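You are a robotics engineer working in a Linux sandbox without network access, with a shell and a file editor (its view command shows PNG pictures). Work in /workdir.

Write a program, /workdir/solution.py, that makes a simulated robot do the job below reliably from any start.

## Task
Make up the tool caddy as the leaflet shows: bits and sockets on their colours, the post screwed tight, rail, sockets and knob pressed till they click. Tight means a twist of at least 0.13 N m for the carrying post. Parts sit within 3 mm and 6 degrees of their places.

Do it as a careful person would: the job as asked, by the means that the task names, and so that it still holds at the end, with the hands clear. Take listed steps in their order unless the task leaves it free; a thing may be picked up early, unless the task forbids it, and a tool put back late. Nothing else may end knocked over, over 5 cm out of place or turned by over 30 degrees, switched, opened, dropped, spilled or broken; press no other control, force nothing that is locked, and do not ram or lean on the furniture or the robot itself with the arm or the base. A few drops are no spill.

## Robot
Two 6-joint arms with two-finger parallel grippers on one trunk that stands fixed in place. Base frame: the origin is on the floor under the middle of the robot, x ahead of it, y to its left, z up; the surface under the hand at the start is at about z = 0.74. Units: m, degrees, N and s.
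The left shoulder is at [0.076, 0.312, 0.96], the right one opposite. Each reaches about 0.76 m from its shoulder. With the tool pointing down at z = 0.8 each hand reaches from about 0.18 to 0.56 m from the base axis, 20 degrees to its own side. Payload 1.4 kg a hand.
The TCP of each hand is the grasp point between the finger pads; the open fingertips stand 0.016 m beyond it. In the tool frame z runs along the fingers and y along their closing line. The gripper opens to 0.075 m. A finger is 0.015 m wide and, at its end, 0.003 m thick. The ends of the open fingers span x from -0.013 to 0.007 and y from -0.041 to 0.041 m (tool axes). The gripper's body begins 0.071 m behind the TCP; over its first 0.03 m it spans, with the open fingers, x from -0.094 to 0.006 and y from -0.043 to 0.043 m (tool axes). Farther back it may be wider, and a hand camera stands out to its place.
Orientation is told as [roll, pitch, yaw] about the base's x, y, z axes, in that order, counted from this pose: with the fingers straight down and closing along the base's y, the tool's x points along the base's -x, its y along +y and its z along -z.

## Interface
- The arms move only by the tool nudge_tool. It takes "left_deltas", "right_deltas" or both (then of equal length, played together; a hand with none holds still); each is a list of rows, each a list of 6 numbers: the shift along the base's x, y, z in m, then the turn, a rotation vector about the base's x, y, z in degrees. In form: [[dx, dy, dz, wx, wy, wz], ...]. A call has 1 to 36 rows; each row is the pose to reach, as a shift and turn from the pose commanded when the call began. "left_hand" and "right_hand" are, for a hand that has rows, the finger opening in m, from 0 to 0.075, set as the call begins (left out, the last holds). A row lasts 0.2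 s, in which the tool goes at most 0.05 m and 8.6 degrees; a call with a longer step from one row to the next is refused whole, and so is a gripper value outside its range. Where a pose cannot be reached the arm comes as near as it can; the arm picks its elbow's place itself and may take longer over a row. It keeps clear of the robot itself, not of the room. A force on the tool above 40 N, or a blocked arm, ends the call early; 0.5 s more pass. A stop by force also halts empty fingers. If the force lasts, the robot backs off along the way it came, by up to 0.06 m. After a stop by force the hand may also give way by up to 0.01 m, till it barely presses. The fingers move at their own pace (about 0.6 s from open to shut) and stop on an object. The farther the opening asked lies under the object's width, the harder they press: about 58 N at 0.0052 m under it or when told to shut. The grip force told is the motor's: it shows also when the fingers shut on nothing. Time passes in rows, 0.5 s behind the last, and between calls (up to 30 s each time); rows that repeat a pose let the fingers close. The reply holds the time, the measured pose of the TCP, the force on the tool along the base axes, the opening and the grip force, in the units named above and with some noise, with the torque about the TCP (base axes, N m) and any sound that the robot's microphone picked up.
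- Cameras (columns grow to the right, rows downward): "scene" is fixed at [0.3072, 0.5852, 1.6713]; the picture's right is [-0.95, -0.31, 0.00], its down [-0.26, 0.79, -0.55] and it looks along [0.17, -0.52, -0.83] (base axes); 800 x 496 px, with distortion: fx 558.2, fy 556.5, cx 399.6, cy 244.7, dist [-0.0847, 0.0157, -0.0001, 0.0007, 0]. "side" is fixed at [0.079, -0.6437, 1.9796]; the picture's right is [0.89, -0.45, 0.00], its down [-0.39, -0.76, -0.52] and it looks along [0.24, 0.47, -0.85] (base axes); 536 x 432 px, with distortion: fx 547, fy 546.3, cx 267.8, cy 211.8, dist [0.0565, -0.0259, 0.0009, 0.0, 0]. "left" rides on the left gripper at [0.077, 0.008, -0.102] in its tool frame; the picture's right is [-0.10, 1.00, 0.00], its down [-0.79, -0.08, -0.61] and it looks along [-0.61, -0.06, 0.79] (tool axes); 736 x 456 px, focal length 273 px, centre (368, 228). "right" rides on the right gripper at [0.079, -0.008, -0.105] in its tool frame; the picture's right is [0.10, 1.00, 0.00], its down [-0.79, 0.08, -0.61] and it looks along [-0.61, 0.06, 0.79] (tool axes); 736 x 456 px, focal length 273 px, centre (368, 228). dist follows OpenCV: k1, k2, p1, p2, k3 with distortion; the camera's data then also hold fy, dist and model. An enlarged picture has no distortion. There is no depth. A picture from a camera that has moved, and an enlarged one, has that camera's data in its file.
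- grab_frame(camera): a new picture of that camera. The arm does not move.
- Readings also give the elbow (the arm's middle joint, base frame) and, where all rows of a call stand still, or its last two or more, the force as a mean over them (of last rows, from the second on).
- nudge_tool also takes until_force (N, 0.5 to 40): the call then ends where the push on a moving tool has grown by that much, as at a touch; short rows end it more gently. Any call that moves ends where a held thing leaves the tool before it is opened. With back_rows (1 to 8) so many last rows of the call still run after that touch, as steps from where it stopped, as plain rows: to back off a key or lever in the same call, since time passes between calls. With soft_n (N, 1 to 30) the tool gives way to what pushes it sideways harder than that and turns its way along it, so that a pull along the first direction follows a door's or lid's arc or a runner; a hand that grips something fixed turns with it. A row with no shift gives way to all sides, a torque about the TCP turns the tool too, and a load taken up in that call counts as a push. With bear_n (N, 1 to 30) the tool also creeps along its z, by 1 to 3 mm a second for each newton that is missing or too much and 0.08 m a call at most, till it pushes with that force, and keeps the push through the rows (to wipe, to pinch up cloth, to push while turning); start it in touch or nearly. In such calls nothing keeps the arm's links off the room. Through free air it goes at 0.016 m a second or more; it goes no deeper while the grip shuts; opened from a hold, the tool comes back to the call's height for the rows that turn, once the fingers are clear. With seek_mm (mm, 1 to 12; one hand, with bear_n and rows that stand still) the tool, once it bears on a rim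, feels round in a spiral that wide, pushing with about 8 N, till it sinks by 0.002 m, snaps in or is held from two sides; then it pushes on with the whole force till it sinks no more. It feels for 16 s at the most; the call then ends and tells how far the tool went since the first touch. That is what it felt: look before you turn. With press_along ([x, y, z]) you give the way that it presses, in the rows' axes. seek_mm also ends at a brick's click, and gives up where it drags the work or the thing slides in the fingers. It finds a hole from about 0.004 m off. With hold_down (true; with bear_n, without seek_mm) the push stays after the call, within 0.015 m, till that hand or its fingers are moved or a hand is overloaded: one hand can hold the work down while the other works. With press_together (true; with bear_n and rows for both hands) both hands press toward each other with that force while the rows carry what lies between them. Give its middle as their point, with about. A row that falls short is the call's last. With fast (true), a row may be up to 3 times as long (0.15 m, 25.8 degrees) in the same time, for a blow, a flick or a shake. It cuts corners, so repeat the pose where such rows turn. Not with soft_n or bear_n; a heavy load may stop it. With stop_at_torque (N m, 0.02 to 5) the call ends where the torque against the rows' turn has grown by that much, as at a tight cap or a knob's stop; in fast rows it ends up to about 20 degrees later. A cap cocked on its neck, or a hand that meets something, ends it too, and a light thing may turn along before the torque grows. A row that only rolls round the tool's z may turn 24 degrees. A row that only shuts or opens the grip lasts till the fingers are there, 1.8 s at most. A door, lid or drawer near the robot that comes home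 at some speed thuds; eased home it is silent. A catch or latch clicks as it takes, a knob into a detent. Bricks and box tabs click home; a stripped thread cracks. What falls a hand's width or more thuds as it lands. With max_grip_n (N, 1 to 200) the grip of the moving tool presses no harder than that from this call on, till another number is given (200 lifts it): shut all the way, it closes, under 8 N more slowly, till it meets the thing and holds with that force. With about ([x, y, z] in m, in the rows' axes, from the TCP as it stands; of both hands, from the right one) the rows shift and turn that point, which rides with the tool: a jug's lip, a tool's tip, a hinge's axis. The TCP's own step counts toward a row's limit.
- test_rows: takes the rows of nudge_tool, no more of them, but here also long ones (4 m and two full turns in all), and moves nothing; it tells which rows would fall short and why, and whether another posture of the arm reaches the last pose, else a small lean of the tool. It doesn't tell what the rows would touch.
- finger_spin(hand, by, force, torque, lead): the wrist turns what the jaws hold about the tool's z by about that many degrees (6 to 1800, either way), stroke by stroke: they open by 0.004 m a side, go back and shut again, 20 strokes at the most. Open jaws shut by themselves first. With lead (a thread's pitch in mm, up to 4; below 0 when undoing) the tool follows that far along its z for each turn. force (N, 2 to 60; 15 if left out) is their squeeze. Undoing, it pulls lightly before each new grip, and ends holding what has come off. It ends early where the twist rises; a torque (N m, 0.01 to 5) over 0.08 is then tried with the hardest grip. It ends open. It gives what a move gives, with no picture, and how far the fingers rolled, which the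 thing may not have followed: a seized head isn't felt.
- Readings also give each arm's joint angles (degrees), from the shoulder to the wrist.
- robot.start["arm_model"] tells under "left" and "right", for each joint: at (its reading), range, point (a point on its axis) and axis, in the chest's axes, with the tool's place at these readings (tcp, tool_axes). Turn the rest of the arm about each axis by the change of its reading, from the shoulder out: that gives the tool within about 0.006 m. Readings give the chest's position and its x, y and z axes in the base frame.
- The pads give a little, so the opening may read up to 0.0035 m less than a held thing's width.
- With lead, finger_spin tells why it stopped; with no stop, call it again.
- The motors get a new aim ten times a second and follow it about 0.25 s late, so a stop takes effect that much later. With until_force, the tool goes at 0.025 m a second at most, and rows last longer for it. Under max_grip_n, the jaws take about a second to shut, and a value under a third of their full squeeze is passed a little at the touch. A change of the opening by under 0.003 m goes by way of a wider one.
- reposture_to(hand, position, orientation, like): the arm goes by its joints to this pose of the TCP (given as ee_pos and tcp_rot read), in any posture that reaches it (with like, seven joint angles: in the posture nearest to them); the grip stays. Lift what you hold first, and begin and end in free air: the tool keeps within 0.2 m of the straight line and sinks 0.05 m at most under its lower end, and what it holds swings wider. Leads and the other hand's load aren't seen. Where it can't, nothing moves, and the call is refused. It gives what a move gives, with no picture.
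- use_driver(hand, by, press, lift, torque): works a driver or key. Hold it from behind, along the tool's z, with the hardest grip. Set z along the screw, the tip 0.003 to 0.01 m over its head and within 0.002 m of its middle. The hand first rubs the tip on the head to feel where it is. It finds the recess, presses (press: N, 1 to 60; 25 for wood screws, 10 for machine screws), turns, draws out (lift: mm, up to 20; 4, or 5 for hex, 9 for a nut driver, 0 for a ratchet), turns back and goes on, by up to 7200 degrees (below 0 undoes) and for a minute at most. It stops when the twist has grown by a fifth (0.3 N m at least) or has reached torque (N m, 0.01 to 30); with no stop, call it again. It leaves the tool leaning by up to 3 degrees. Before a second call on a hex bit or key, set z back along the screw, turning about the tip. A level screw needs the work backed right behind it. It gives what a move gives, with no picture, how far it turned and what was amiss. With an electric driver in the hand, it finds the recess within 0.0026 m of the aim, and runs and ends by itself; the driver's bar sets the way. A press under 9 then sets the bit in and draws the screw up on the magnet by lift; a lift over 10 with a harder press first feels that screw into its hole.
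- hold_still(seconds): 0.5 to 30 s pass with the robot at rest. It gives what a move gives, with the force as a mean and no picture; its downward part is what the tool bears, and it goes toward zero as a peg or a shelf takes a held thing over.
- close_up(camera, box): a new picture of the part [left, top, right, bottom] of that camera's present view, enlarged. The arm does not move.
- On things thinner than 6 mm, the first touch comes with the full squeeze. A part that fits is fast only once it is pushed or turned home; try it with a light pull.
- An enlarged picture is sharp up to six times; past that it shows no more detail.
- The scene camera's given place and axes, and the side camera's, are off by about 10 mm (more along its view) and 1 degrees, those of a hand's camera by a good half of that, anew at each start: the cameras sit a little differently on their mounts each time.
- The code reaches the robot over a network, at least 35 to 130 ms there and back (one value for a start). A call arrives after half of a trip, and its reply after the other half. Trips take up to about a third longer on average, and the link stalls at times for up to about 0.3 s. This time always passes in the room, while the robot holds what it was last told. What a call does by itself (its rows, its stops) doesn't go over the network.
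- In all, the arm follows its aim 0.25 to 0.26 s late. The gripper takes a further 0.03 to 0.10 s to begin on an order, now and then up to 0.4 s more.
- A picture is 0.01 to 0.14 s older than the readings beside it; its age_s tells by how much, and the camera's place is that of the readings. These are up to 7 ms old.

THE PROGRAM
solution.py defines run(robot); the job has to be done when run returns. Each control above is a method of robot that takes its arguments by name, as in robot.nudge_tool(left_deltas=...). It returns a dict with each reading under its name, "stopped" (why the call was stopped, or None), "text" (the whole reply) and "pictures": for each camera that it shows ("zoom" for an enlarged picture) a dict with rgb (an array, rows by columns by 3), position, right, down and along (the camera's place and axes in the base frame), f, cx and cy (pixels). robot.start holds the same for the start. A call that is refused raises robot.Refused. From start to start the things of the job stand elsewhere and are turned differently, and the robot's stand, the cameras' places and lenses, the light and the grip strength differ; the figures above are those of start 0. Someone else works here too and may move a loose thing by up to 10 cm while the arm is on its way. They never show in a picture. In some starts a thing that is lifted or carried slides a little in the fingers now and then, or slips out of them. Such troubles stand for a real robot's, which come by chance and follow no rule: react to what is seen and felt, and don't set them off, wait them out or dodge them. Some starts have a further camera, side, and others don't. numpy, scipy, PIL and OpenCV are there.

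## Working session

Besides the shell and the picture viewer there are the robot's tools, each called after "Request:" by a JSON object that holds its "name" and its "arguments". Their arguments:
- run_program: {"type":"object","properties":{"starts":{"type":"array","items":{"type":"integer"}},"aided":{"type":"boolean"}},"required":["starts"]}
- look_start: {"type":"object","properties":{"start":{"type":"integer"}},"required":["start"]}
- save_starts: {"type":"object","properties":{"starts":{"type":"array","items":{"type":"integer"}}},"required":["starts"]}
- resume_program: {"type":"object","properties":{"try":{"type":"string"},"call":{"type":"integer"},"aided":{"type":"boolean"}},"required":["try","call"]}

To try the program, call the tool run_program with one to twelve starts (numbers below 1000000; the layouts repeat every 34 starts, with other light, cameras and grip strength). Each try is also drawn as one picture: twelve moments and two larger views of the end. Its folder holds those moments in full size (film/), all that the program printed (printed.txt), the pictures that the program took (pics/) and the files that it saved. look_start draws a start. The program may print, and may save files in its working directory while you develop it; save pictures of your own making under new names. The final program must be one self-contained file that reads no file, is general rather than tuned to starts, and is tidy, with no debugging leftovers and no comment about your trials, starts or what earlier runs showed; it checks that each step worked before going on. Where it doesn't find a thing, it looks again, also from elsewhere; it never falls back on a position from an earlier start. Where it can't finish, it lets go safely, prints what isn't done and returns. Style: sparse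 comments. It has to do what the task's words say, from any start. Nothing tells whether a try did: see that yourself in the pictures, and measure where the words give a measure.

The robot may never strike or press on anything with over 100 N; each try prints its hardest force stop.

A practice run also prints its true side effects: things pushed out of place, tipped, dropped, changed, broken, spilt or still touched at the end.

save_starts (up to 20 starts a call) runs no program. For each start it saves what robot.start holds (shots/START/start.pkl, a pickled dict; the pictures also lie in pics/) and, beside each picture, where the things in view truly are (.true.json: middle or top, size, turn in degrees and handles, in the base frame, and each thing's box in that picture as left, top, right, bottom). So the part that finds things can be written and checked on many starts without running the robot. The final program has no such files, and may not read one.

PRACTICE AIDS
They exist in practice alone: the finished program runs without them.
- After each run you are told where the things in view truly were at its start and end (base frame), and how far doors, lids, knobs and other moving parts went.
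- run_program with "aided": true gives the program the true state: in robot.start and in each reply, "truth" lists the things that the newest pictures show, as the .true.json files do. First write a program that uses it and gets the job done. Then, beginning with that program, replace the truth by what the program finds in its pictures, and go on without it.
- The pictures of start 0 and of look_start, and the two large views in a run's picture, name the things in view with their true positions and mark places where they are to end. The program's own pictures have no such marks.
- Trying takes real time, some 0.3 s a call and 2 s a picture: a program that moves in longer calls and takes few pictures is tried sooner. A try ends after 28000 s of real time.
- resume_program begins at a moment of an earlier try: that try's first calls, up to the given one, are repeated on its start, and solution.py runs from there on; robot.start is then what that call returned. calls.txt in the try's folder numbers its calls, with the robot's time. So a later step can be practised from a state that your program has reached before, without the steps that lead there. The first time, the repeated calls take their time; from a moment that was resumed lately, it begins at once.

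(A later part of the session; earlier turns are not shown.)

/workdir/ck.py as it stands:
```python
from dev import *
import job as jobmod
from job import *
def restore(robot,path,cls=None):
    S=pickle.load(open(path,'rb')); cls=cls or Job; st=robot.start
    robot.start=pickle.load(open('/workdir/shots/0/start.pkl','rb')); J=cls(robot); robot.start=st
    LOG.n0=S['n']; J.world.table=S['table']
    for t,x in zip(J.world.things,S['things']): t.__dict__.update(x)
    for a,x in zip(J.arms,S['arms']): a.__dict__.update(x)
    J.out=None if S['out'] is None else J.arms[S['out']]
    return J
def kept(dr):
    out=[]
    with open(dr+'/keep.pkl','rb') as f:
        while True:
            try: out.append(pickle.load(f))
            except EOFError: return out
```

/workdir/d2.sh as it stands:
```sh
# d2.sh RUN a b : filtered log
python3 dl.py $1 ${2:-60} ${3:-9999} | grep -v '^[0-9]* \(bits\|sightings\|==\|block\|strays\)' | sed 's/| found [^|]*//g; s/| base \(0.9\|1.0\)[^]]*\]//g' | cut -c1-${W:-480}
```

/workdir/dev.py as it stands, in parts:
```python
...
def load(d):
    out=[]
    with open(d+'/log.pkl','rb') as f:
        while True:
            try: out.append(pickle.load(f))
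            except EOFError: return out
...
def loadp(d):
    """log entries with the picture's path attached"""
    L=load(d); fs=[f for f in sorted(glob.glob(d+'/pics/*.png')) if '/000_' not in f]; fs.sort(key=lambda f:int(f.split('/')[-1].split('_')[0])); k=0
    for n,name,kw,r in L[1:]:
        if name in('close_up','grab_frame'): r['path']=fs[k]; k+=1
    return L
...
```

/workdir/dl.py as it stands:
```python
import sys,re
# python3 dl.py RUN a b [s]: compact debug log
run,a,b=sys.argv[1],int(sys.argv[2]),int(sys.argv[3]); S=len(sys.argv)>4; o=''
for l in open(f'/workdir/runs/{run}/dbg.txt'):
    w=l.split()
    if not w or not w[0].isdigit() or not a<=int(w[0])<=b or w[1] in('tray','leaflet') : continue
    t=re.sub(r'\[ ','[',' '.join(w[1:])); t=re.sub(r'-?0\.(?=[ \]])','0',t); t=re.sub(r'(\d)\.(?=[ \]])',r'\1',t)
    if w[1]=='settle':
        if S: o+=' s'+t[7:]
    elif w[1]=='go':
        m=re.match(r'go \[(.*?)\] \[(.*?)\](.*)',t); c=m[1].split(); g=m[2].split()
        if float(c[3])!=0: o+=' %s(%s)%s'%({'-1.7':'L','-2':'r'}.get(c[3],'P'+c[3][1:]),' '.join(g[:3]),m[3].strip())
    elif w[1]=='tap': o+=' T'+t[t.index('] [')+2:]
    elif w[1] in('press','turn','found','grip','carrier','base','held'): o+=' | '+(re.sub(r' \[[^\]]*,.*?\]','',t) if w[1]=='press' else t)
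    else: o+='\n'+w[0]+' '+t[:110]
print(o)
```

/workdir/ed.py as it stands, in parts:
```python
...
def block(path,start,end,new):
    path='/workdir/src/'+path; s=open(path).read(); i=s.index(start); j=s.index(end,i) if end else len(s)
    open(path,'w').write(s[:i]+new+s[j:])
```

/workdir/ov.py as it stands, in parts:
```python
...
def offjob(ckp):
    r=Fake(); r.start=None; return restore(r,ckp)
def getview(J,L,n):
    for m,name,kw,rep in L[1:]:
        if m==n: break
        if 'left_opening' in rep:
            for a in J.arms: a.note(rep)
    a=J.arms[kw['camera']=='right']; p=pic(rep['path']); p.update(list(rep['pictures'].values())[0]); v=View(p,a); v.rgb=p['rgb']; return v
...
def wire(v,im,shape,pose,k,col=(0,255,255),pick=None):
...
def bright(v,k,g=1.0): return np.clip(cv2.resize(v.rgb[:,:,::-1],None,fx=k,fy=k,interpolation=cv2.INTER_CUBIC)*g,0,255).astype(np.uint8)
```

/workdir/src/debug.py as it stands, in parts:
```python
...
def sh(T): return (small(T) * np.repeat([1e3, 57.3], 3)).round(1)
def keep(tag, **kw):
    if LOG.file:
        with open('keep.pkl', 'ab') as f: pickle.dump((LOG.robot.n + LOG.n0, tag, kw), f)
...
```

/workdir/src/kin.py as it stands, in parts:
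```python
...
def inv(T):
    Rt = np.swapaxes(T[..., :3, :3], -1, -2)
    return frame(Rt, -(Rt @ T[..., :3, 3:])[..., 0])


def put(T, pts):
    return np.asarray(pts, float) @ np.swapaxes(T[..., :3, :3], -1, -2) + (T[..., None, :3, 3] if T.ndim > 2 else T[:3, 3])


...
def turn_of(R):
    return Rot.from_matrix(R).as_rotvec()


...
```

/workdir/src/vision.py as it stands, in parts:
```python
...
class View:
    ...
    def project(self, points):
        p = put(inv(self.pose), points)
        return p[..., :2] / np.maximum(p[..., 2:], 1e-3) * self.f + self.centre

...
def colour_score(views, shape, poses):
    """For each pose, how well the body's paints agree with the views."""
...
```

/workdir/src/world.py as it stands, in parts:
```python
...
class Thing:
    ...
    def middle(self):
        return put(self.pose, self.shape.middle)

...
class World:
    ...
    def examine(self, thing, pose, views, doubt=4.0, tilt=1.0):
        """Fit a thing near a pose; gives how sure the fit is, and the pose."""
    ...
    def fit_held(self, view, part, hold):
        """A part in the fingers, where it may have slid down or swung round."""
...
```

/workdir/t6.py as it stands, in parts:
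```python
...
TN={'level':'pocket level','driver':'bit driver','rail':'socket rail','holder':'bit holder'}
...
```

View /workdir/runs/032_start110/film.png

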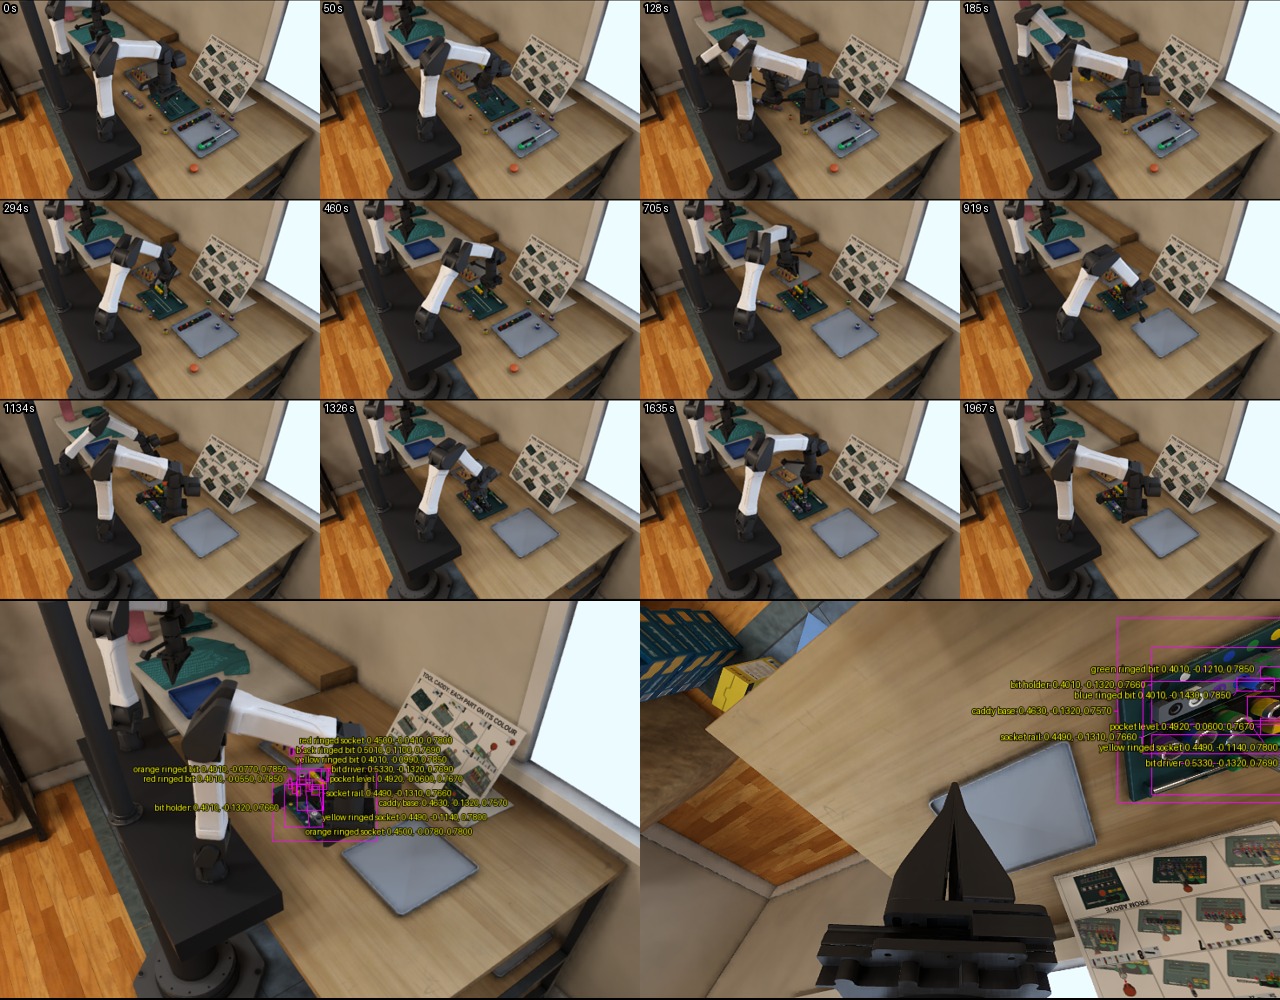

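```bash
cd /workdir; W=520 bash d2.sh 032_start110 590 1000 | cut -c1-520 | head -40; grep "block\|bits \[" runs/032_start110/dbg.txt | cut -c1-140 | head -16
```

```text
 
590 seated holder 0.83 [0.9 0.6 2.8 -0.2 0.2 0 ]
590 take red bit left -1.2 final tilt 16 [0.461 0.09 0.744]
595 sight 0.06 [0.1 -4.9 0.1 0 0 0 ]
595 TROUBLE red bit it is not where it was
633 find base 0.90 [-3.2 0.3 -0.9 -0.1 -0.1 0 ]
633 take red bit left -1.2 final tilt 16 [0.514 0.073 0.744]
637 sight 0.43 [0.7 -1 0 0.1 0 0 ] | grip 8.2 of 9.3 [0.3 -0.5 1.8 0.3 -0.1 0.1] | held 0.82 119 [0.9 0.3 0.1 0.1 -0.2 0 ] | base 0.89 177 [1.5 -0.6 -0.8 -0.2 -0.3 -0.1] | carrier 0.89 201 [0.2 0.4 0.3 0 0 0.1] L(1 0.2 10.1) P3(0.9 0 6.2) P6(0.6 -1.1 3.7) L(-1.4 1.2 16.7) r(-0.5 0.3 16.8) r(0.1 0.2 16.7) r(0.8 -1.3 9.2) P3(0.8 -0.8 5.3) P6(0.8 -0.8 4.1) L(0.3 0.3 10.7) P3(0.4 1.1 9.2) P6(0.1 0.4 8.4) L(0.7 1.3 10.9) P3(1.4 -0.4 7.9) P6(0.8 1.2 3.2)
667 TROUBLE red bit it does not go in | held 0.85 116 [0.8 0 -0.6 0 -0.5 0 ] | base 0.88 140 [0.3 -0.7 -0.7 -0.2 -0.3 0 ] | carrier 0.68 195 [2.9 0.7 0.4 0 0 -0.2] L(-1.5 0.3 14.6) r(-0.1 0.3 8.6) P3(0 0.3 5.5) P6(-0.7 0.8 4) L(-0.1 -0.3 10.9) P3(-0.3 0.4 6.1) P6(-0.2 -0.3 4.8) L(0.3 0.3 12.1) P3(0 0.3 6.2) P6(-0.7 0 4.7) L(0.1 -0.1 9.8) P3(-0.4 0.1 6) P6(-0.6 -0.5 4.2)
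691 TROUBLE red bit it does not go in | held 0.90 114 [-0.6 0 0.4 0.1 0.5 0 ] | base 0.89 192 [-0.3 0.6 -0.5 -0.2 -0.1 0.1] | carrier 0.70 204 [1.9 1.5 0.8 0 0 -0.9] L(-1.3 1.8 12) P3(-1.6 1.2 3.9) P6(-1.4 2.2 0.6) 
705 seated red bit 0.62 [-0.6 -0.5 2.3 0 0 0 ]
705 take orange bit left -2.4 final tilt 23 [0.555 0.114 0.744]
709 sight 0.74 [2.3 2.4 0.3 0 0 0 ] | grip 8.2 of 9.3 [-0.6 -0.1 -0.4 -0.1 -0.1 0 ] | held 0.91 147 [1.3 0.4 -0.3 0.2 -0.8 0 ]  | carrier 0.84 138 [-0.4 0.2 0.4 0 0 0 ] L(-0.7 0.4 12.1) P3(-0.5 -0.1 0.7) 
729 seated orange bit 0.41 [-1.5 -0.8 1.2 -0.1 0 0 ]
729 take yellow bit left -2.3 final tilt 23 [0.501 0.18 0.744]
733 sight 0.43 [1.8 1.2 0.6 -0.1 -0.4 0 ] | grip 8.0 of 9.3 [1 -0.4 0.4 0 0.1 -0.2] | held 0.88 136 [-0.1 0.4 -0.4 -0.1 0.4 0 ]  | carrier 0.83 157 [-0.9 -0.5 0.3 0 0 0.1] L(1.4 1 10.7) P3(0.7 1.5 4.8) P6(0.6 0.8 3) 
755 seated yellow bit 0.43 [-0.9 0 2.5 -0.3 0 0 ]
755 take green bit left -3.0 final tilt 23 [0.55 0.15 0.744]
759 sight 0.64 [4.2 2.9 -0.6 0 0 0 ] | grip 8.3 of 9.3 [0.6 0.4 1.5 -0.1 0.3 0 ] | held 0.90 136 [0.4 0.3 0 0.1 -0.1 0 ]  | carrier 0.85 174 [-0.5 -0.3 0.5 0 0 0 ] L(0.3 -0.7 16.1) r(-0.9 1.5 5.2) P3(-1 1.2 1.2) 
779 seated green bit 0.37 [-0.2 -0.3 0.4 -0.3 0 0 ]
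779 take blue bit right -3.6 final tilt 42 [0.559 0.078 0.744]
784 sight 0.24 [0.9 0.9 0 0 0 0 ]
784 TROUBLE blue bit it is not where it was
846 find base 0.95 [-2.5 0.1 0.2 -0.2 0 0.3]
846 take blue bit right -4.0 final tilt 42 [0.555 0.082 0.744]
849 sight 0.35 [-4.9 -4.4 0.1 0 0 0 ] | grip 8.1 of 9.3 [-1.2 0.8 0 -0.3 -0.2 0 ] | held 0.89 185 [-2 0.5 3 0.1 1.6 0 ]  | carrier 0.91 248 [0.1 -0.1 0.4 0 0 -0.3] L(1.3 -0.6 16.3) r(2 -1.6 16.3) r(1.6 -1.9 16.3) r(1.9 -2.2 16.3) r(1.4 -2.7 16.3) r(1.2 -3 16.2) r(0.6 -3.2 16.2) r(0.5 -3.2 16.2) L(0.7 0.1 16.5) r(0.8 -0.7 16.5) r(2.2 -1 16.6) L(1.2 -0.2 14.4) P2.2(2.2 0.5 8.4) P3(1.8 0.9 0.6) 
882 seated blue bit 0.73 [-0.5 -0.5 1.8 0 0 0 ]
882 take purple bit right -3.6 final tilt 42 [0.501 0.148 0.744]
886 sight 0.21 [-6.9 -0.9 -0.2 0 0 0 ]
886 TROUBLE purple bit it is not where it was
925 find base 0.91 [-1 -1.2 0.5 -0.1 0.1 0 ]
925 take purple bit right -3.6 final tilt 42 [0.499 0.144 0.744]
928 sight 0.19 [-5.7 -4.1 0.2 0 0 0 ]
928 TROUBLE purple bit it is not where it was
967 find base 0.92 [-1.9 1.2 -1.2 0 -0.1 0 ]
  64 block 0.59
  64 bits [0.34 0.51 0.19 0.31 0.49 0.34 0.36 0.33] [0.1  0.14 0.11 0.1  0.09 0.15 0.11 0.21]
 633 block 0.53
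 633 bits [0.32 0.5  0.15 0.38 0.49 0.28 0.46 0.33] [0.11 0.14 0.11 0.11 0.11 0.12 0.11 0.2 ]
 846 block 0.55
 846 bits [0.47 0.29 0.45 0.34] [0.1  0.12 0.12 0.2 ]
 925 block 0.59
 925 bits [0.28 0.38 0.22] [0.12 0.26 0.22]
 967 block 0.58
 967 bits [0.29 0.4  0.24] [0.12 0.3  0.19]
1027 block 0.52
1027 bits [0.27 0.46 0.23] [0.11 0.24 0.17]
1066 block 0.54
1066 bits [0.22 0.43 0.19] [0.1  0.15 0.17]
1104 block 0.51
1104 bits [0.29 0.45 0.16] [0.1  0.21 0.15]
```

```bash
cd /workdir; cat o6.py | head -30; cat pv.py; python3 pv.py 032_start110 3 0.6 784 886 928
```

```text
# python3 o6.py RUN k n1 n2.. : wireframes of the world (as of the last checkpoint) over pictures
from ov import *
dr='runs/'+sys.argv[1]; k=float(sys.argv[2]); L=loadp(dr); ims=[]
for n in map(int,sys.argv[3:]):
    n=[e[0] for e in L[1:] if e[0]>=n and 'path' in e[3]][0]
    ck=max([f for f in glob.glob(dr+'/ck_*.pkl') if int(f.split('_')[-1][:-4])<=n],key=lambda f:int(f.split('_')[-1][:-4])); J=offjob(ck)
    v=getview(J,L,n); im=bright(v,k,min(3,110/v.rgb.mean()))
    for t in J.world.known(J.world.leaflet): wire(v,im,t.shape,t.pose,k)
    ims.append(im)
cv2.imwrite('o.png',np.hstack(ims))
# python3 pv.py RUN cols scale n1 n2 ... : the pictures taken at (or first after) these calls
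from dev import *
dr='runs/'+sys.argv[1]; L=loadp(dr); cols=int(sys.argv[2]); k=float(sys.argv[3]); ims=[]
for n in map(int,sys.argv[4:]):
    m,name,kw,r=[e for e in L[1:] if e[0]>=n and 'path' in e[3]][0]
    im=cv2.imread(r['path']); im=cv2.resize(im,(int(736*k),int(456*k)),interpolation=cv2.INTER_AREA)
    im=np.clip(im*min(3,110/im.mean()),0,255).astype(np.uint8); cv2.putText(im,str(m),(4,16),0,0.55,(0,255,255),2); ims.append(im)
while len(ims)%cols: ims.append(ims[0]*0)
cv2.imwrite('o.png',np.vstack([np.hstack(ims[i:i+cols]) for i in range(0,len(ims),cols)]))
```

View /workdir/o.png

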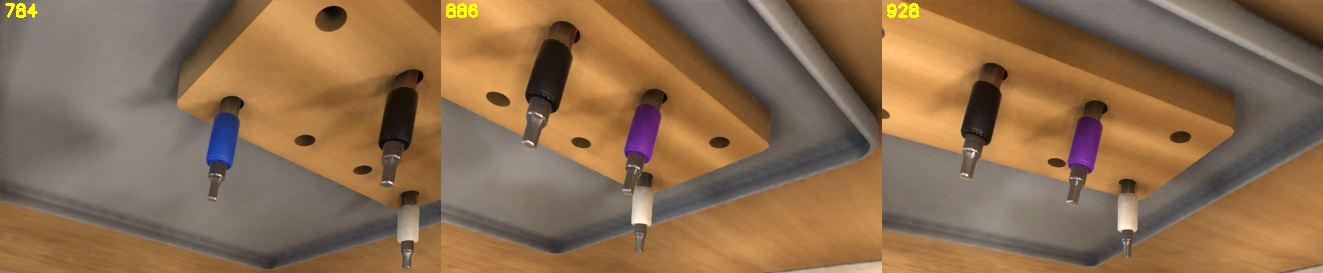

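```bash
cd /workdir; cat ov.py; sed -n 95,268p src/vision.py
```

```text
from off import *
from ck import *
def offjob(ckp):
    r=Fake(); r.start=None; return restore(r,ckp)
def getview(J,L,n):
    for m,name,kw,rep in L[1:]:
        if m==n: break
        if 'left_opening' in rep:
            for a in J.arms: a.note(rep)
    a=J.arms[kw['camera']=='right']; p=pic(rep['path']); p.update(list(rep['pictures'].values())[0]); v=View(p,a); v.rgb=p['rgb']; return v
def draw(v,items,box=None,k=3):
    im=cv2.resize(v.rgb[:,:,::-1],None,fx=k,fy=k,interpolation=cv2.INTER_CUBIC)
    for i,(s,p) in enumerate(items):
        for u,w in outline(v,s,p,items[:i]+items[i+1:],300)[1]: cv2.circle(im,(int((u*k-.5)*8),int((w*k-.5)*8)),8,[(0,255,0),(0,255,255),(255,255,255),(255,0,255)][i%4],-1,cv2.LINE_AA,3)
    return im if box is None else im[box[1]*k:box[3]*k,box[0]*k:box[2]*k]
def wire(v,im,shape,pose,k,col=(0,255,255),pick=None):
    front=shape.planes[:,:3]@put(inv(pose),v.eye)+shape.planes[:,3]>0
    for e,f,o,s in zip(shape.ends,shape.faces,shape.owner,shape.sharp):
        a,b=front[f]
        if (pick is None or pick(o)) and (a!=b or (a and b and s)):
            P=put(pose,e)
            if put(inv(v.pose),P)[:,2].min()<.02: continue
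            uv=((v.project(P)*k-.5)*8).astype(int); cv2.line(im,tuple(uv[0].tolist()),tuple(uv[1].tolist()),col,1,cv2.LINE_AA,3)
    return im
def bright(v,k,g=1.0): return np.clip(cv2.resize(v.rgb[:,:,::-1],None,fx=k,fy=k,interpolation=cv2.INTER_CUBIC)*g,0,255).astype(np.uint8)
    def cast(self, bodies, rays):
        depth, colour = np.full(len(rays), np.inf), np.full(len(rays), -1)
        for shape, pose in bodies:
            d, c = shape.cast(put(inv(pose), self.eye), rays @ pose[:3, :3])
            colour = np.where(d < depth, c, colour)
            depth = np.minimum(d, depth)
        return depth, colour


def outline(view, shape, pose, others, count):
    """Points on the edges of a body that the view should show, with the colours on their two sides."""
    front = shape.planes[:, :3] @ put(inv(pose), view.eye) + shape.planes[:, 3] > 0
    a, b = front[shape.faces[:, 0]], front[shape.faces[:, 1]]
    edges = np.flatnonzero(((a != b) | (a & b & shape.sharp)) & (shape.trust[shape.owner] > 0))
    ends = shape.ends[edges]
    length = np.cumsum(np.linalg.norm(ends[:, 1] - ends[:, 0], axis=1))
    at = (np.arange(6 * count) + 0.5) / (6 * count) * length[-1]
    k = np.searchsorted(length, at)
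    way = ends[k, 1] - ends[k, 0]
    way /= np.linalg.norm(way, axis=1)[:, None]
    local = ends[k, 1] - way * (length[k] - at)[:, None]
    points = put(pose, local)
    uv = view.project(points)
    tangent = view.project(put(pose, local + 1e-4 * way)) - uv
    reach = np.linalg.norm(points - view.eye, axis=1)
    scale = view.f / np.maximum(put(inv(view.pose), points)[:, 2], 0.02)
    stretch = np.linalg.norm(tangent, axis=1) + 1e-9
    keep = np.flatnonzero(view.shows(uv, 4) & (stretch > 0.3e-4 * scale))
    keep = keep[np.linspace(0, len(keep) - 1, min(len(keep), 2 * count)).astype(int)]
    normal = (tangent[:, ::-1] * [1, -1] / stretch[:, None])[keep]
    local, uv, reach, scale, edge = local[keep], uv[keep], reach[keep], scale[keep], edges[k[keep]]
    step = normal * (0.45 * MM * scale)[:, None]
    rays = view.rays(np.concatenate([uv, uv - step, uv + step]))
    depth, colour = (v.reshape(3, -1) for v in view.cast([(shape, pose)], rays))
    hidden = view.cast(list(others) + view.own, rays)[0].reshape(3, -1)
    crease = (a & b)[edge] & (colour[1] == STEEL)
    border = (colour[1] != colour[2]) & ((colour[1:] != MIXED).all(0) | (colour[1:] < 0).any(0))
    seen = (depth[0] > reach - 2.5 * MM) & (hidden.min(0) > reach - 1.5 * MM) & (border | crease)
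    trust = shape.trust[shape.owner[edge]] * np.where(colour[1] == colour[2], 0.5, 1)
    return local[seen], uv[seen], normal[seen], scale[seen], colour[1:, seen].T, trust[seen]


def edge_peaks(view, uv, normal, reach, sides):
    """The five likeliest edges across each outline point: offsets in pixels and merits."""
    n = int(np.clip(reach.max(), 4, 60))
    step = np.maximum(reach / n, 0.7)[:, None]
    s = np.arange(-n - 3, n + 4) * step
    line = uv[:, None] + s[..., None] * normal[:, None]
    side = normal[:, None, ::-1] * [1.5, -1.5]
    rgb = (view.sample(line) + view.sample(line + side) + view.sample(line - side)) / 3
    change = rgb[:, 2:] - rgb[:, :-2]
    chroma = change - change.mean(-1, keepdims=True)
    slope = np.sqrt((change ** 2).mean(-1) + 3 * (chroma ** 2).mean(-1))
    before, here, after = slope[:, 1:-3], slope[:, 2:-2], slope[:, 3:-1]
    tone = shade(rgb)
    agree = np.zeros(here.shape)
    for k, sign in ((0, 1), (1, -1)):
        known = (sides[:, k] >= 0) & (sides[:, k] < STEEL)
        miss = np.linalg.norm(tone - SHADES[sides[:, k]][:, None], axis=-1)
        agree += known[:, None] * sign * (miss[:, 6:] - miss[:, :-6])
    contrast = here / (rgb[:, 3:-3].mean(-1) + 40)
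    merit = (here >= before) & (here > after) & (abs(s[:, 3:-3]) <= np.maximum(reach, 3)[:, None])
    merit = merit * contrast ** 2 / (contrast ** 2 + 0.07 ** 2) * (0.6 + 0.4 * np.tanh(agree / 0.1) - 0.15 * (agree < -0.03))
    offset = s[:, 3:-3] + step * 0.5 * (before - after) / np.minimum(before - 2 * here + after, -1e-6)
    best = np.argsort(-merit, axis=1)[:, :5]
    return np.take_along_axis(offset, best, 1), np.take_along_axis(merit, best, 1)


def measure(views, shape, pose, pivot, spread, others, count):
    """Edge evidence from all views, linear in a shift and turn of the body about its pivot."""
    found = []
    for view in views:
        local, uv, normal, scale, sides, trust = outline(view, shape, pose, others, count)
        if len(uv) < 4:
            continue
        moved = put(pose @ pivot @ NUDGES @ inv(pivot), local)
        J = ((view.project(moved) - uv) * normal).sum(-1).T / 1e-5
        slop = (0.22 if len(views) == 1 else 0.6) * MM * scale
        reach = 2.5 * np.linalg.norm(J * spread, axis=1) + 2 * slop + 1
        offset, merit = edge_peaks(view, uv, normal, reach, sides)
        found.append((J, offset, merit, trust, np.hypot(slop, 0.5 if len(views) == 1 else 0.9)))
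    return [np.concatenate(part) for part in zip(*found)]


NUDGES = np.array([twist(v) for v in np.eye(6) * 1e-5])
DRAWS = np.random.default_rng(0).normal(size=(24, 6))
DRAWS[0] = 0


def settle_pose(evidence, spread, drift, starts, doubt, share):
    """From several starts, the shift that puts most outline points on edges; also its weight and support."""
    J, offset, merit, trust, noise = evidence
    steps, swing = DRAWS[:starts] * doubt, np.linalg.norm(J * doubt, axis=1)
    products = (J[:, :, None] * J[:, None]).reshape(len(J), 36)
    for heat in (0.7, 0.5, 0.35, 0.25, 0.16, 0.1, 0.05, 0, 0):
        width = np.hypot(noise, heat * swing)
        miss = offset.T[:, None] - steps @ J.T
        appeal = merit.T[:, None] / (1 + (miss / width) ** 2) ** 2
        total = appeal.sum(0)
        w = total / (total + 0.3) * trust / width ** 2 * share
        weight = (w @ products).reshape(-1, 6, 6)
        pull = (w * (appeal * miss).sum(0) / (total + 1e-9)) @ J - (drift + steps) / spread ** 2
        steps = steps + np.linalg.solve(weight + np.diag(spread ** -2.0), pull[..., None])[..., 0]
    near = np.minimum(merit.T[:, None] / 0.4, 1) / (1 + ((offset.T[:, None] - steps @ J.T) / (1.8 * noise)) ** 4)
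    support = near.max(0) @ trust / trust.sum()
    best = (support - 0.004 * (((drift + steps) / spread) ** 2).sum(1)).argmax()
    return steps[best], weight[best], support[best]


class Fit:
    def __init__(self, pose, support=0.0, count=0, weight=np.zeros((6, 6))):
        self.pose, self.support, self.count, self.weight = pose, support, count, weight


def fit(views, shape, pose, spread, others=(), pivot=None, count=140):
    """Fit a body's pose to the edges in the views; spread is the doubt in mm and degrees along its own axes."""
    spread = np.maximum(spread, 0.01) * np.array([MM] * 3 + [np.pi / 180] * 3)
    pivot = frame(None, shape.middle if pivot is None else pivot)
    drift = np.zeros(6)
    for part, starts, points in ((1.0, 24, count * 2 // 3), (0.4, 12, count * 2 // 3), (0.08, 1, count)):
        evidence = measure(views, shape, pose, pivot, spread * part, others, points)
        if not evidence or len(evidence[0]) < 12:
            return Fit(pose)
        share = min(1.0, 80 * len(views) / len(evidence[0]))
        step, weight, support = settle_pose(evidence, spread, drift, starts, spread * part, share)
        drift += step
        pose = pose @ pivot @ twist(step) @ inv(pivot)
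    return Fit(pose, support, len(evidence[0]), weight)


def colour_score(views, shape, poses):
    """For each pose, how well the body's paints agree with the views."""
    points, normals, colours = shape.patches()
    world, facing = put(poses, points), normals @ np.swapaxes(poses[:, :3, :3], 1, 2)
    hits, seen = np.zeros((2,) + world.shape[:2], np.float32)
    for view in views:
        k = np.flatnonzero(view.shows(view.project(put(poses, shape.middle[None])[:, 0]), -300 * shape.radius / 0.1))
        if len(k):
            uv, to_eye = view.project(world[k]), view.eye - world[k]
            slant = (facing[k] * to_eye).sum(-1) / np.linalg.norm(to_eye, axis=-1)
            weight = view.sees(uv) * np.clip(2.5 * slant - 0.4, 0, 1)
            hits[k] += weight * likeness(view.sample(uv), colours)
            seen[k] += weight
    groups = (colours[:, None] == np.unique(colours)).astype(np.float32)
    hits, seen = hits @ groups, seen @ groups
    return np.exp(np.log((hits + 0.3) / (seen + 1) + 0.05).mean(1)) - 0.05


def edge_score(views, profile, poses):
    """For each pose of a turned body, how well its flanks lie on edges."""
    heights, radii = np.array(profile).T * MM
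    hits, seen = np.zeros((2, len(poses)), np.float32)
    for view in views:
        k = np.flatnonzero(view.shows(view.project(poses[:, :3, 3] + poses[:, :3, 2] * heights.mean()), -10))
        if not len(k):
            continue
        tone = np.log(view.image.astype(np.float32) + 25)
        gx, gy = (cv2.Sobel(tone, cv2.CV_32F, *d) / 8 for d in ((1, 0), (0, 1)))
        field = np.dstack([(gx * gx - gy * gy).sum(-1), 2 * (gx * gy).sum(-1)])
        field = cv2.GaussianBlur(field / (np.linalg.norm(field, axis=-1, keepdims=True) + 6e-4), (0, 0), view.f / 220)
        axis, foot = poses[k, :3, 2], poses[k, :3, 3]
        across = np.cross(axis, view.eye - foot)
        slant = np.linalg.norm(across, axis=1)
        across /= slant[:, None]
        worth = np.clip(4 * slant / np.linalg.norm(view.eye - foot, axis=1) - 1, 0, 1)[:, None]
        flanks = []
        for side in (1, -1):
            uv = view.project(foot[:, None] + axis[:, None] * heights[:, None] + side * across[:, None] * radii[:, None])
            angle = 2 * np.arctan2(*(uv[:, -1] - uv[:, 0]).T[::-1])[:, None]
            f, weight = view.sample(uv, field), view.sees(uv) * worth
            flanks.append((weight * np.clip(-f[..., 0] * np.cos(angle) - f[..., 1] * np.sin(angle), 0, 0.5)).sum(1))
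            seen[k] += weight.sum(1)
        hits[k] += 4 * np.sqrt(flanks[0] * flanks[1])
    return hits / (seen + 1.5 * len(heights))
```

```bash
cd /workdir; cat > st.py <<'E'
# state at a picture
from ov import *
import pickle, world as wm
def keeps(dr):
    out=[]
    with open(dr+'/keep.pkl','rb') as f:
        while 1:
            try: out.append(pickle.load(f))
            except EOFError: return out
_c={}
def state(run,n):
    dr='runs/'+run
    if dr not in _c: _c.clear(); _c[dr]=loadp(dr),keeps(dr)
    L,K=_c[dr]; n=[e[0] for e in L[1:] if e[0]>=n and 'path' in e[3]][0]
    ck=max([f for f in glob.glob(dr+'/ck_*.pkl') if int(f.split('_')[-1][:-4])<=n],key=lambda f:int(f.split('_')[-1][:-4])); J=offjob(ck)
    S=[k for k in K if k[1]=='state' and k[0]<n][-1][2]
    for t,p in zip(J.world.things,S['poses']): t.pose=p
    for a,e in zip(J.arms,S['errors']): a.errors=e
    here={k[1]:k[2] for k in K if k[0]==n}
    if 'take' in here: [t for t in J.world.things if t.name==here['take']['name']][0].pose=here['take']['pose']
    if 'held' in here: [t for t in J.world.things if t.name==here['held']['name']][0].held=True
    return J,getview(J,L,n),here
def named(J,name): return [t for t in J.world.things if t.name==name][0]
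E
cat > t16.py <<'E'
from st import *
ims=[]
for n in map(int,sys.argv[2:]):
    J,v,h=state(sys.argv[1],n); W=J.world; t=named(J,h['take']['name']); was=t.pose; im=bright(v,.7,min(3,110/v.rgb.mean())); wire(v,im,t.shape,was,.7,(0,0,255)); wire(v,im,W.block.shape,W.block.pose,.7,(0,0,255))
    for d,tl in ((3,.4),(8,1),(8,3)):
        sure,p=W.examine(t,was,[v],d,tl); print(n,d,tl,'%.2f'%sure,'paint %.2f'%colour_score([v],t.shape,p[None])[0],sh(inv(was)@p))
    wire(v,im,t.shape,p,.7); ims.append(im)
cv2.imwrite('o.png',np.hstack(ims))
E
python3 t16.py 032_start110 784 886 928
```

```text
784 3 0.4 0.19 paint 0.44 [ 0.9  0.9 -0.   0.  -0.   0. ]
784 8 1 0.22 paint 0.51 [ 1.2 -0.3 -0.9  0.1 -0.2  0. ]
784 8 3 0.33 paint 0.53 [ 2.6 -0.6 -1.5  1.1 -1.8  0. ]
886 3 0.4 0.16 paint 0.37 [-6.9 -0.9 -0.2  0.  -0.  -0. ]
886 8 1 0.17 paint 0.37 [-6.9 -0.9 -0.2  0.  -0.1 -0. ]
886 8 3 0.16 paint 0.37 [-5.7 -2.1 -1.4  0.3 -0.5 -0. ]
928 3 0.4 0.14 paint 0.38 [-5.7 -4.1  0.2  0.  -0.  -0. ]
928 8 1 0.11 paint 0.29 [-7.4  2.5  0.5  0.1 -0.1  0. ]
928 8 3 0.18 paint 0.41 [-3.2 -6.5 -2.   0.6 -1.8 -0. ]
```

View /workdir/o.png

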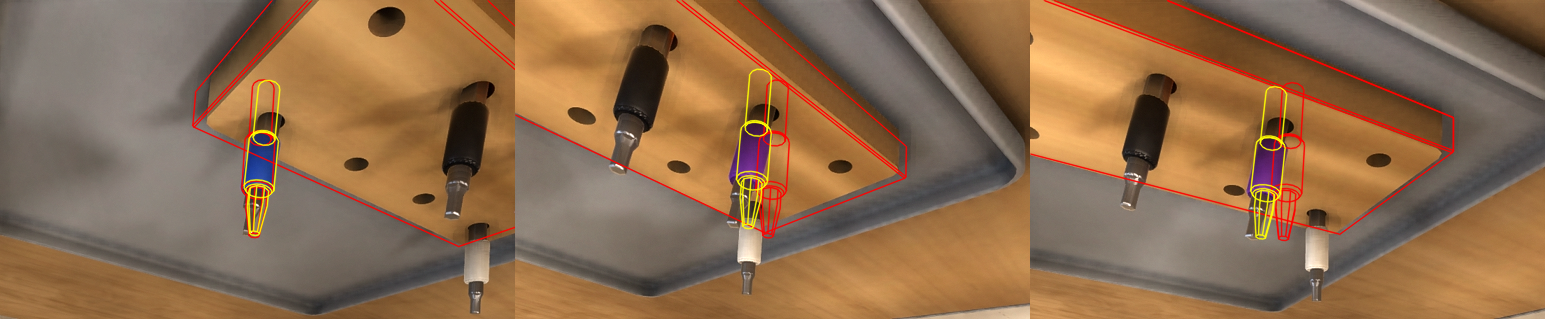

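```bash
cd /workdir; cat > t17.py <<'E'
from st import *
for dr in sys.argv[1:]:
    L=loadp(dr); K=keeps(dr); R={e[0]:e[3] for e in L}; o=''
    for n,tag,kw in K:
        if tag in('take','held') and 'bit' in kw['name']:
            T=[t for t in R[n].get('truth',[]) if t['name']==kw['name'].replace(' ',' ringed ')]
            if tag=='take': o+=' | %d %s%s'%(n,kw['name'][:3],T[0]['tilt'] if T else '?')
            else: o+=' h%s/%.0f'%(T[0]['tilt'] if T else '?',np.degrees(turn_of((kw['prior']@inv(kw['hold']))[:3,:3]))[1])
    print(dr[-3:],o)
print(T)
E
python3 t17.py runs/032*
```

```text
110  | 595 red8 | 637 red8 h6/-0 h6/-0 h7/1 | 709 ora0 h1/-1 | 733 yel9 h6/0 | 759 gre0 h1/-0 | 784 blu7 | 849 blu7 h4/2 | 886 pur9 | 928 pur9
111  | 749 red0 h0/0 | 775 ora0 h1/-0 | 799 yel0 h0/0 | 820 gre0 h1/0 | 846 blu0 h1/0 | 869 pur0 | 912 pur0 h1/1 | 943 whi0 h1/-0 | 968 bla0 h1/0
112  | 572 red0 h0/-0 | 596 ora0 h0/0 | 627 yel0 h1/-0 | 655 gre0 h0/1 | 678 blu0 h0/1 | 700 pur0 h1/1 | 724 whi0 h0/-0 | 745 bla0 | 787 bla0 h0/-0
113  | 683 red0 h1/-0 | 707 ora0 h1/-0 | 728 yel0 h1/0 | 753 gre0 h1/0 | 781 blu0 h1/1 | 804 pur0 h1/0 | 826 whi0 h1/0 | 849 bla0 h1/-19 h20/1 h20/1 h19/0 h18/1 | 962 bla90 | 1023 bla90 | 1056 bla90 | 1161 bla90 h84/-6 | 1219 bla90 | 1379 whi0 | 1421 bla90 h90/-1 | 1479 bla90 h3/-0 h3/-0 h2/-0
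114  | 1261 red0 h1/-0 | 1281 ora0 h1/0 | 1303 yel0 h1/0 | 1335 gre0 h1/0 | 1357 blu0 h1/1 | 1379 pur0 h1/-0 | 1419 whi0 h1/-47 h48/49 h1/-0 | 1461 bla0 h1/-2 h3/6 | 1594 whi0 h1/-0
115  | 832 red0 h1/-0 | 854 ora0 h1/1 | 881 yel0 h1/0 | 906 gre0 h1/1 | 930 blu0 h0/3 | 970 pur0 h1/-44 h23/20 h24/-2 | 1071 pur88 | 1112 pur88 | 1153 pur88 | 1256 whi0 h0/-0 h0/-0 h1/-26 h26/0 | 1338 bla0 h1/1
116 
117  | 878 red0 h0/-1 | 899 ora0 h1/1 | 922 yel0 | 957 yel0 h1/-0 | 978 gre0 h1/0 | 1003 blu0 h1/-0 | 1027 pur0 h0/1 | 1052 whi0 | 1054 whi0 h1/-1 | 1081 bla0 | 1083 bla0 h3/-0
118 
119  | 574 red0 h2/-2 h1/-0 | 628 ora0 h0/-0 | 653 yel0 h1/-0 | 678 gre0 h0/-0 | 702 blu0 h0/-0 | 725 pur0 h0/0 | 750 whi0 h0/-0 | 774 bla0 h0/0
120  | 918 red0 h1/-0 | 937 ora0 h0/-0 | 970 yel0 h1/-0 | 1002 gre0 h1/-1 | 1027 blu0 h1/1 | 1049 pur0 h1/0 | 1069 whi0 h1/-0 | 1092 bla0 h1/1
121  | 666 red0 h1/0 | 689 ora0 h1/0 | 715 yel0 h1/-1 | 740 gre0 h1/1 | 764 blu0 h1/0 | 790 pur0 h2/-0 | 815 whi0 h1/-0 | 835 bla0 | 839 bla0 h1/0
[{'name': 'black ringed bit', 'centre': [0.381, -0.182, 0.821], 'size': [0.01, 0.01, 0.05], 'yaw': -146.0, 'tilt': 1, 'foot_top_z': [0.796, 0.846]}]
```

```bash
cd /workdir; cat > t18.py <<'E'
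from st import *
ims=[]
for a in sys.argv[1:]:
    run,n=a.split(':'); run='032_start'+run if len(run)==3 else run; K=keeps('runs/'+run); n=[k[0] for k in K if k[1]=='held' and k[0]>=int(n)][0]
    J,v,h=state(run,n); W=J.world; h=h['held']; t=named(J,h['name']); k=2.2 if t.turns==0 else .7; im=bright(v,k,min(3,110/v.rgb.mean())); raw=im.copy()
    wm.log=lambda *a:print(*a,end=' ')
    f=W.fit_held(v,t,h['prior']); print(run,n,t.name,'%.2f %d'%(f.support,f.count),sh(h['prior']@inv(v.tool)@f.pose))
    wire(v,im,t.shape,v.tool@inv(h['prior']),k,(0,0,255)); wire(v,im,t.shape,f.pose,k)
    c=(v.project(put(v.tool@inv(h['prior']),t.shape.middle[None]))[0]*k).astype(int); w=110 if t.turns==0 else 250
    cut=lambda i:cv2.getRectSubPix(i,(2*w,300),(float(c[0]),float(c[1])))
    ims.append(np.vstack([cut(raw),cut(im)]))
cv2.imwrite('o.png',np.hstack(ims))
E
python3 t18.py 113:849 113:860 114:1419 115:970 115:990 115:1300
```

```text
   held first 0.43 032_start113 858 black bit 0.70 119 [ 11.6   0.3   3.5   0.2 -19.5   0. ]
   held first 0.79 032_start113 863 black bit 0.79 126 [-0.4 -0.  -0.1  0.1  0.6 -0. ]
   held first 0.76 032_start114 1430 white bit 0.87 46 [ 23.7  -0.4  -2.4  -0.  -47.   -0. ]
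   held first 0.60 032_start115 980 purple bit 0.76 51 [ 19.   -1.1 -11.    0.1 -44.4   0. ]
   held first 0.68 032_start115 990 purple bit 0.68 63 [ 2.8 -1.5  0.6 -0.3 -1.9 -0. ]
   held first 0.67 032_start115 1321 white bit 0.79 54 [ 15.4   0.3 -12.6  -0.  -25.5   0.1]
```

View /workdir/o.png

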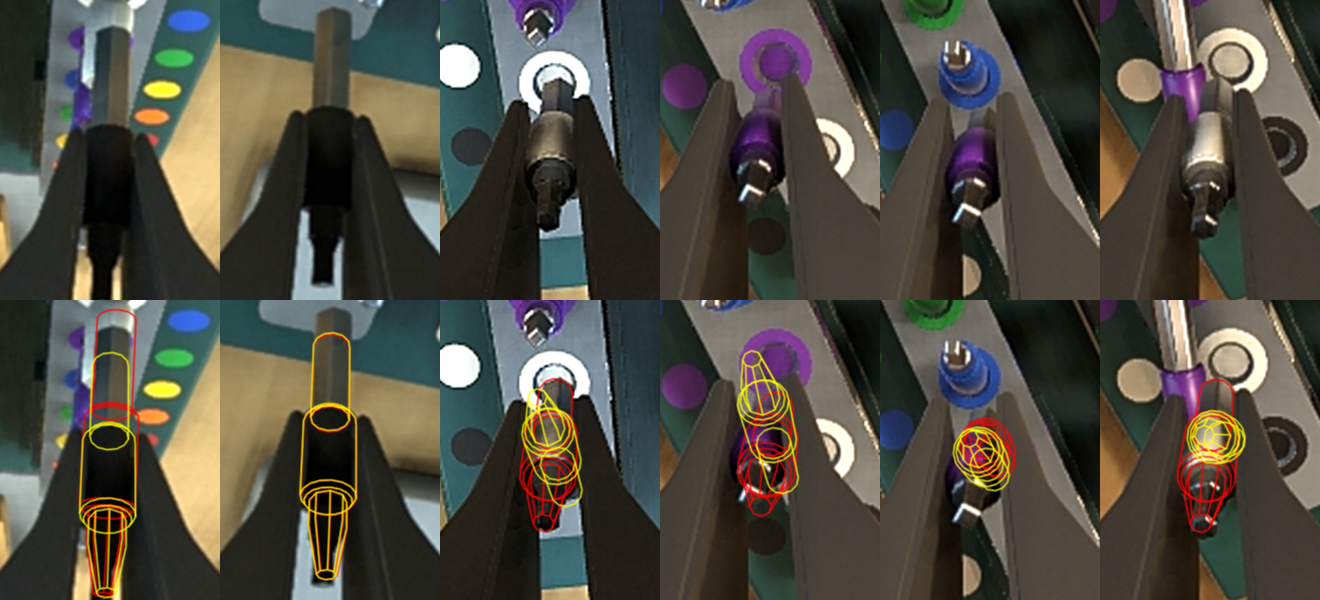

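```bash
cd /workdir; cat > t19.py <<'E'
from st import *
from t6 import TN
for dr in sys.argv[1:]:
    L=loadp(dr); K=keeps(dr); R={e[0]:e[3] for e in L}; o=''
    for n,tag,kw in K:
        if tag=='held':
            T=[t for t in R[n].get('truth',[]) if t['name']==TN.get(kw['name'],kw['name'].replace(' ',' ringed '))]
            d=kw['hold']@inv(kw['prior']); tool=inv(kw['prior'])@kw['hold']; s=sh(tool)
            if np.linalg.norm(s[:3])>4 or np.linalg.norm(s[3:])>4: o+='\n  %d %s %.2f %s true tilt %s'%(n,kw['name'],kw['support'],s.round().astype(int),T[0]['tilt'] if T else '?')
    print(dr[-3:],o)
E
python3 t19.py runs/032*; grep -h "held" runs/032*/dbg.txt | grep -v first | wc -l;  grep -h "held first" runs/032*/dbg.txt | wc -l
```

```text
110 
  191 post 0.87 [-5  0 -2  0 -1  0] true tilt ?
111 
112 
113 
  858 black bit 0.70 [ 1  0  1  0 20  0] true tilt 1
  1170 black bit 0.80 [-2  0 -3  0  6  0] true tilt 84
114 
  95 level 0.93 [ 2  0  2  0 -5  0] true tilt 5
  350 rail 0.90 [  4   0   4   0 -26   0] true tilt 27
  411 rail 0.91 [  4  -1   3   0 -23   0] true tilt 23
  497 rail 0.91 [  6   0   4   0 -35   0] true tilt 34
  1430 white bit 0.87 [-11   0  -9   0  47   0] true tilt 1
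  1434 white bit 0.96 [ 19   1  12   0 -49   0] true tilt 48
  1470 black bit 0.77 [ 2  0 -7  0  2  0] true tilt 1
  1493 black bit 0.84 [ 3  0  2  0 -6  0] true tilt 3
115 
  943 blue bit 0.76 [ 5  0 -6  0 -3  0] true tilt 0
  980 purple bit 0.76 [-16   1 -16   0  44   0] true tilt 1
  985 purple bit 0.76 [ 14   0   2   0 -20   0] true tilt 23
  1321 white bit 0.79 [ -5   0 -15   0  26   0] true tilt 1
116 
117 
  307 rail 0.86 [  3   0   7   0 -36   0] true tilt 35
  368 rail 0.85 [  4   0   7   0 -40   0] true tilt 37
  451 rail 0.78 [  5   0   7   0 -42   0] true tilt 39
  513 rail 0.96 [  5   0   9   0 -47   0] true tilt 45
118 
  170 level 0.92 [ 2  0  2  0 -6  0] true tilt 7
119 
  399 orange socket 0.91 [ 3  0 -5  0 -2  0] true tilt 0
  423 yellow socket 0.89 [-9  0 -8  0  1  0] true tilt 1
120 
121 
303
67
```

```bash
cd /workdir; W=700 bash d2.sh 032_start119 355 470; python3 t18.py 119:375 119:399 119:423 115:943 114:1470 114:1493
```

```text
 | grip 15.5 of 17.0 [-4.8 -0.7 -2 -0.1 -0.4 0 ] | held 0.88 211 [3.3 0.3 0.4 0.2 -0.2 0 ]  | carrier 0.63 166 [0 -1.4 0.6 0 0 -0.1] L(-0.1 -1.9 8.1) r(-0.4 -2.4 6.8) P2.2(-0.4 -2.5 5.5) P4(-0.4 -1.7 4) P8(-1.1 -1.6 -1)CLICK 
382 seated red socket 0.67 [0.9 -0.1 1.8 0.1 0.1 0 ]
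382 take orange socket right -0.9 final tilt 0 [0.468 -0.427 0.744]
386 sight 0.67 [0.1 -0.2 -0.3 0 0 0 ] | grip 16.7 of 18.0 [0.2 -1.4 -0.3 0.1 0 0 ] | held first 0.80 | held 0.91 164 [2 0.3 -4.9 0.1 1.7 0 ]  | carrier 0.92 109 [0 -0.2 -0.4 0 0 -0.2] L(-0.5 0.6 6.5) P2.2(-0.3 -0.1 4.1)CLICK P4(-0.2 0 3.5)CLICK | base 0.87 198 [-1.8 0.2 1.9 0 0.2 0.2]
408 seated orange socket 0.60 [0.1 0 4.5 -0.1 -0.2 0 ]
408 take yellow socket right -5.0 final tilt 47 [0.653 -0.075 0.741]
412 sight 0.71 [-0.7 -1.2 -1 0 0 0 ] | grip 17.6 of 19.2 [0.6 -0.8 0.1 0.1 0.1 0.2] | held first 0.38 | held 0.89 231 [0.7 -0.1 -12.6 -0.1 -1.3 0 ]
423 TROUBLE yellow socket it has slid in the fingers | held 0.92 231 [-0.2 0 0 -0.1 0.3 0 ]  | carrier 0.82 149 [-0.4 -0.6 0.2 0 0 0.2] L(-1.1 -1.3 7.4) r(-1.4 -1 5.8) P2.2(-1.7 -1.1 4.8) P4(-1.7 -0.9 3.3) P8(-2.7 -0.7 -1.2)CLICK 
438 seated yellow socket 0.70 [-0.5 -1.4 2 -0.1 0.1 0 ]
438 take green socket right -1.5 final tilt 16 [0.232 -0.199 0.742]
442 sight 0.57 [-0.4 -2.5 0 0 0 0 ] | grip 20.7 of 21.8 [0 0.6 0.9 -0.1 0.1 0.1] | held 0.82 179 [0.3 0.1 0 0 0.8 0 ]  | carrier 0.73 80 [0 0 0.3 0 0 0.2] L(-0.3 -2.1 8.4) r(-1 -0.7 9) r(-0.9 -0.2 8.7) r(-1.7 -0.2 8.6) r(-2.2 0.4 9.3) r(-2.4 0.4 8.8) r(-2.8 1.2 8.9) L(-2.4 1.7 9) r(-3.1 1.6 8.9) r(-1 1.5 8.5) r(-1.1 1.8 8.8) r(-0.4 1.7 8.4) r(-0.9 1.6 8.5) r(-0.2 1.9 8.5)
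   held first 0.80 032_start119 399 orange socket 0.91 164 [ 2.   0.3 -4.9  0.1  1.7  0. ]
   held first 0.80 032_start119 399 orange socket 0.91 164 [ 2.   0.3 -4.9  0.1  1.7  0. ]
   held first 0.38 032_start119 423 yellow socket 0.89 231 [  0.7  -0.1 -12.6  -0.1  -1.3  -0. ]
   held first 0.61 032_start115 943 blue bit 0.76 49 [ 0.9  0.5 -7.3  0.2  3.1 -0. ]
   held first 0.55 032_start114 1470 black bit 0.77 85 [ 3.7  0.  -6.6 -0.2 -2.1 -0. ]
   held first 0.72 032_start114 1493 black bit 0.84 82 [-0.9 -0.1  1.3  0.2  6.   0. ]
```

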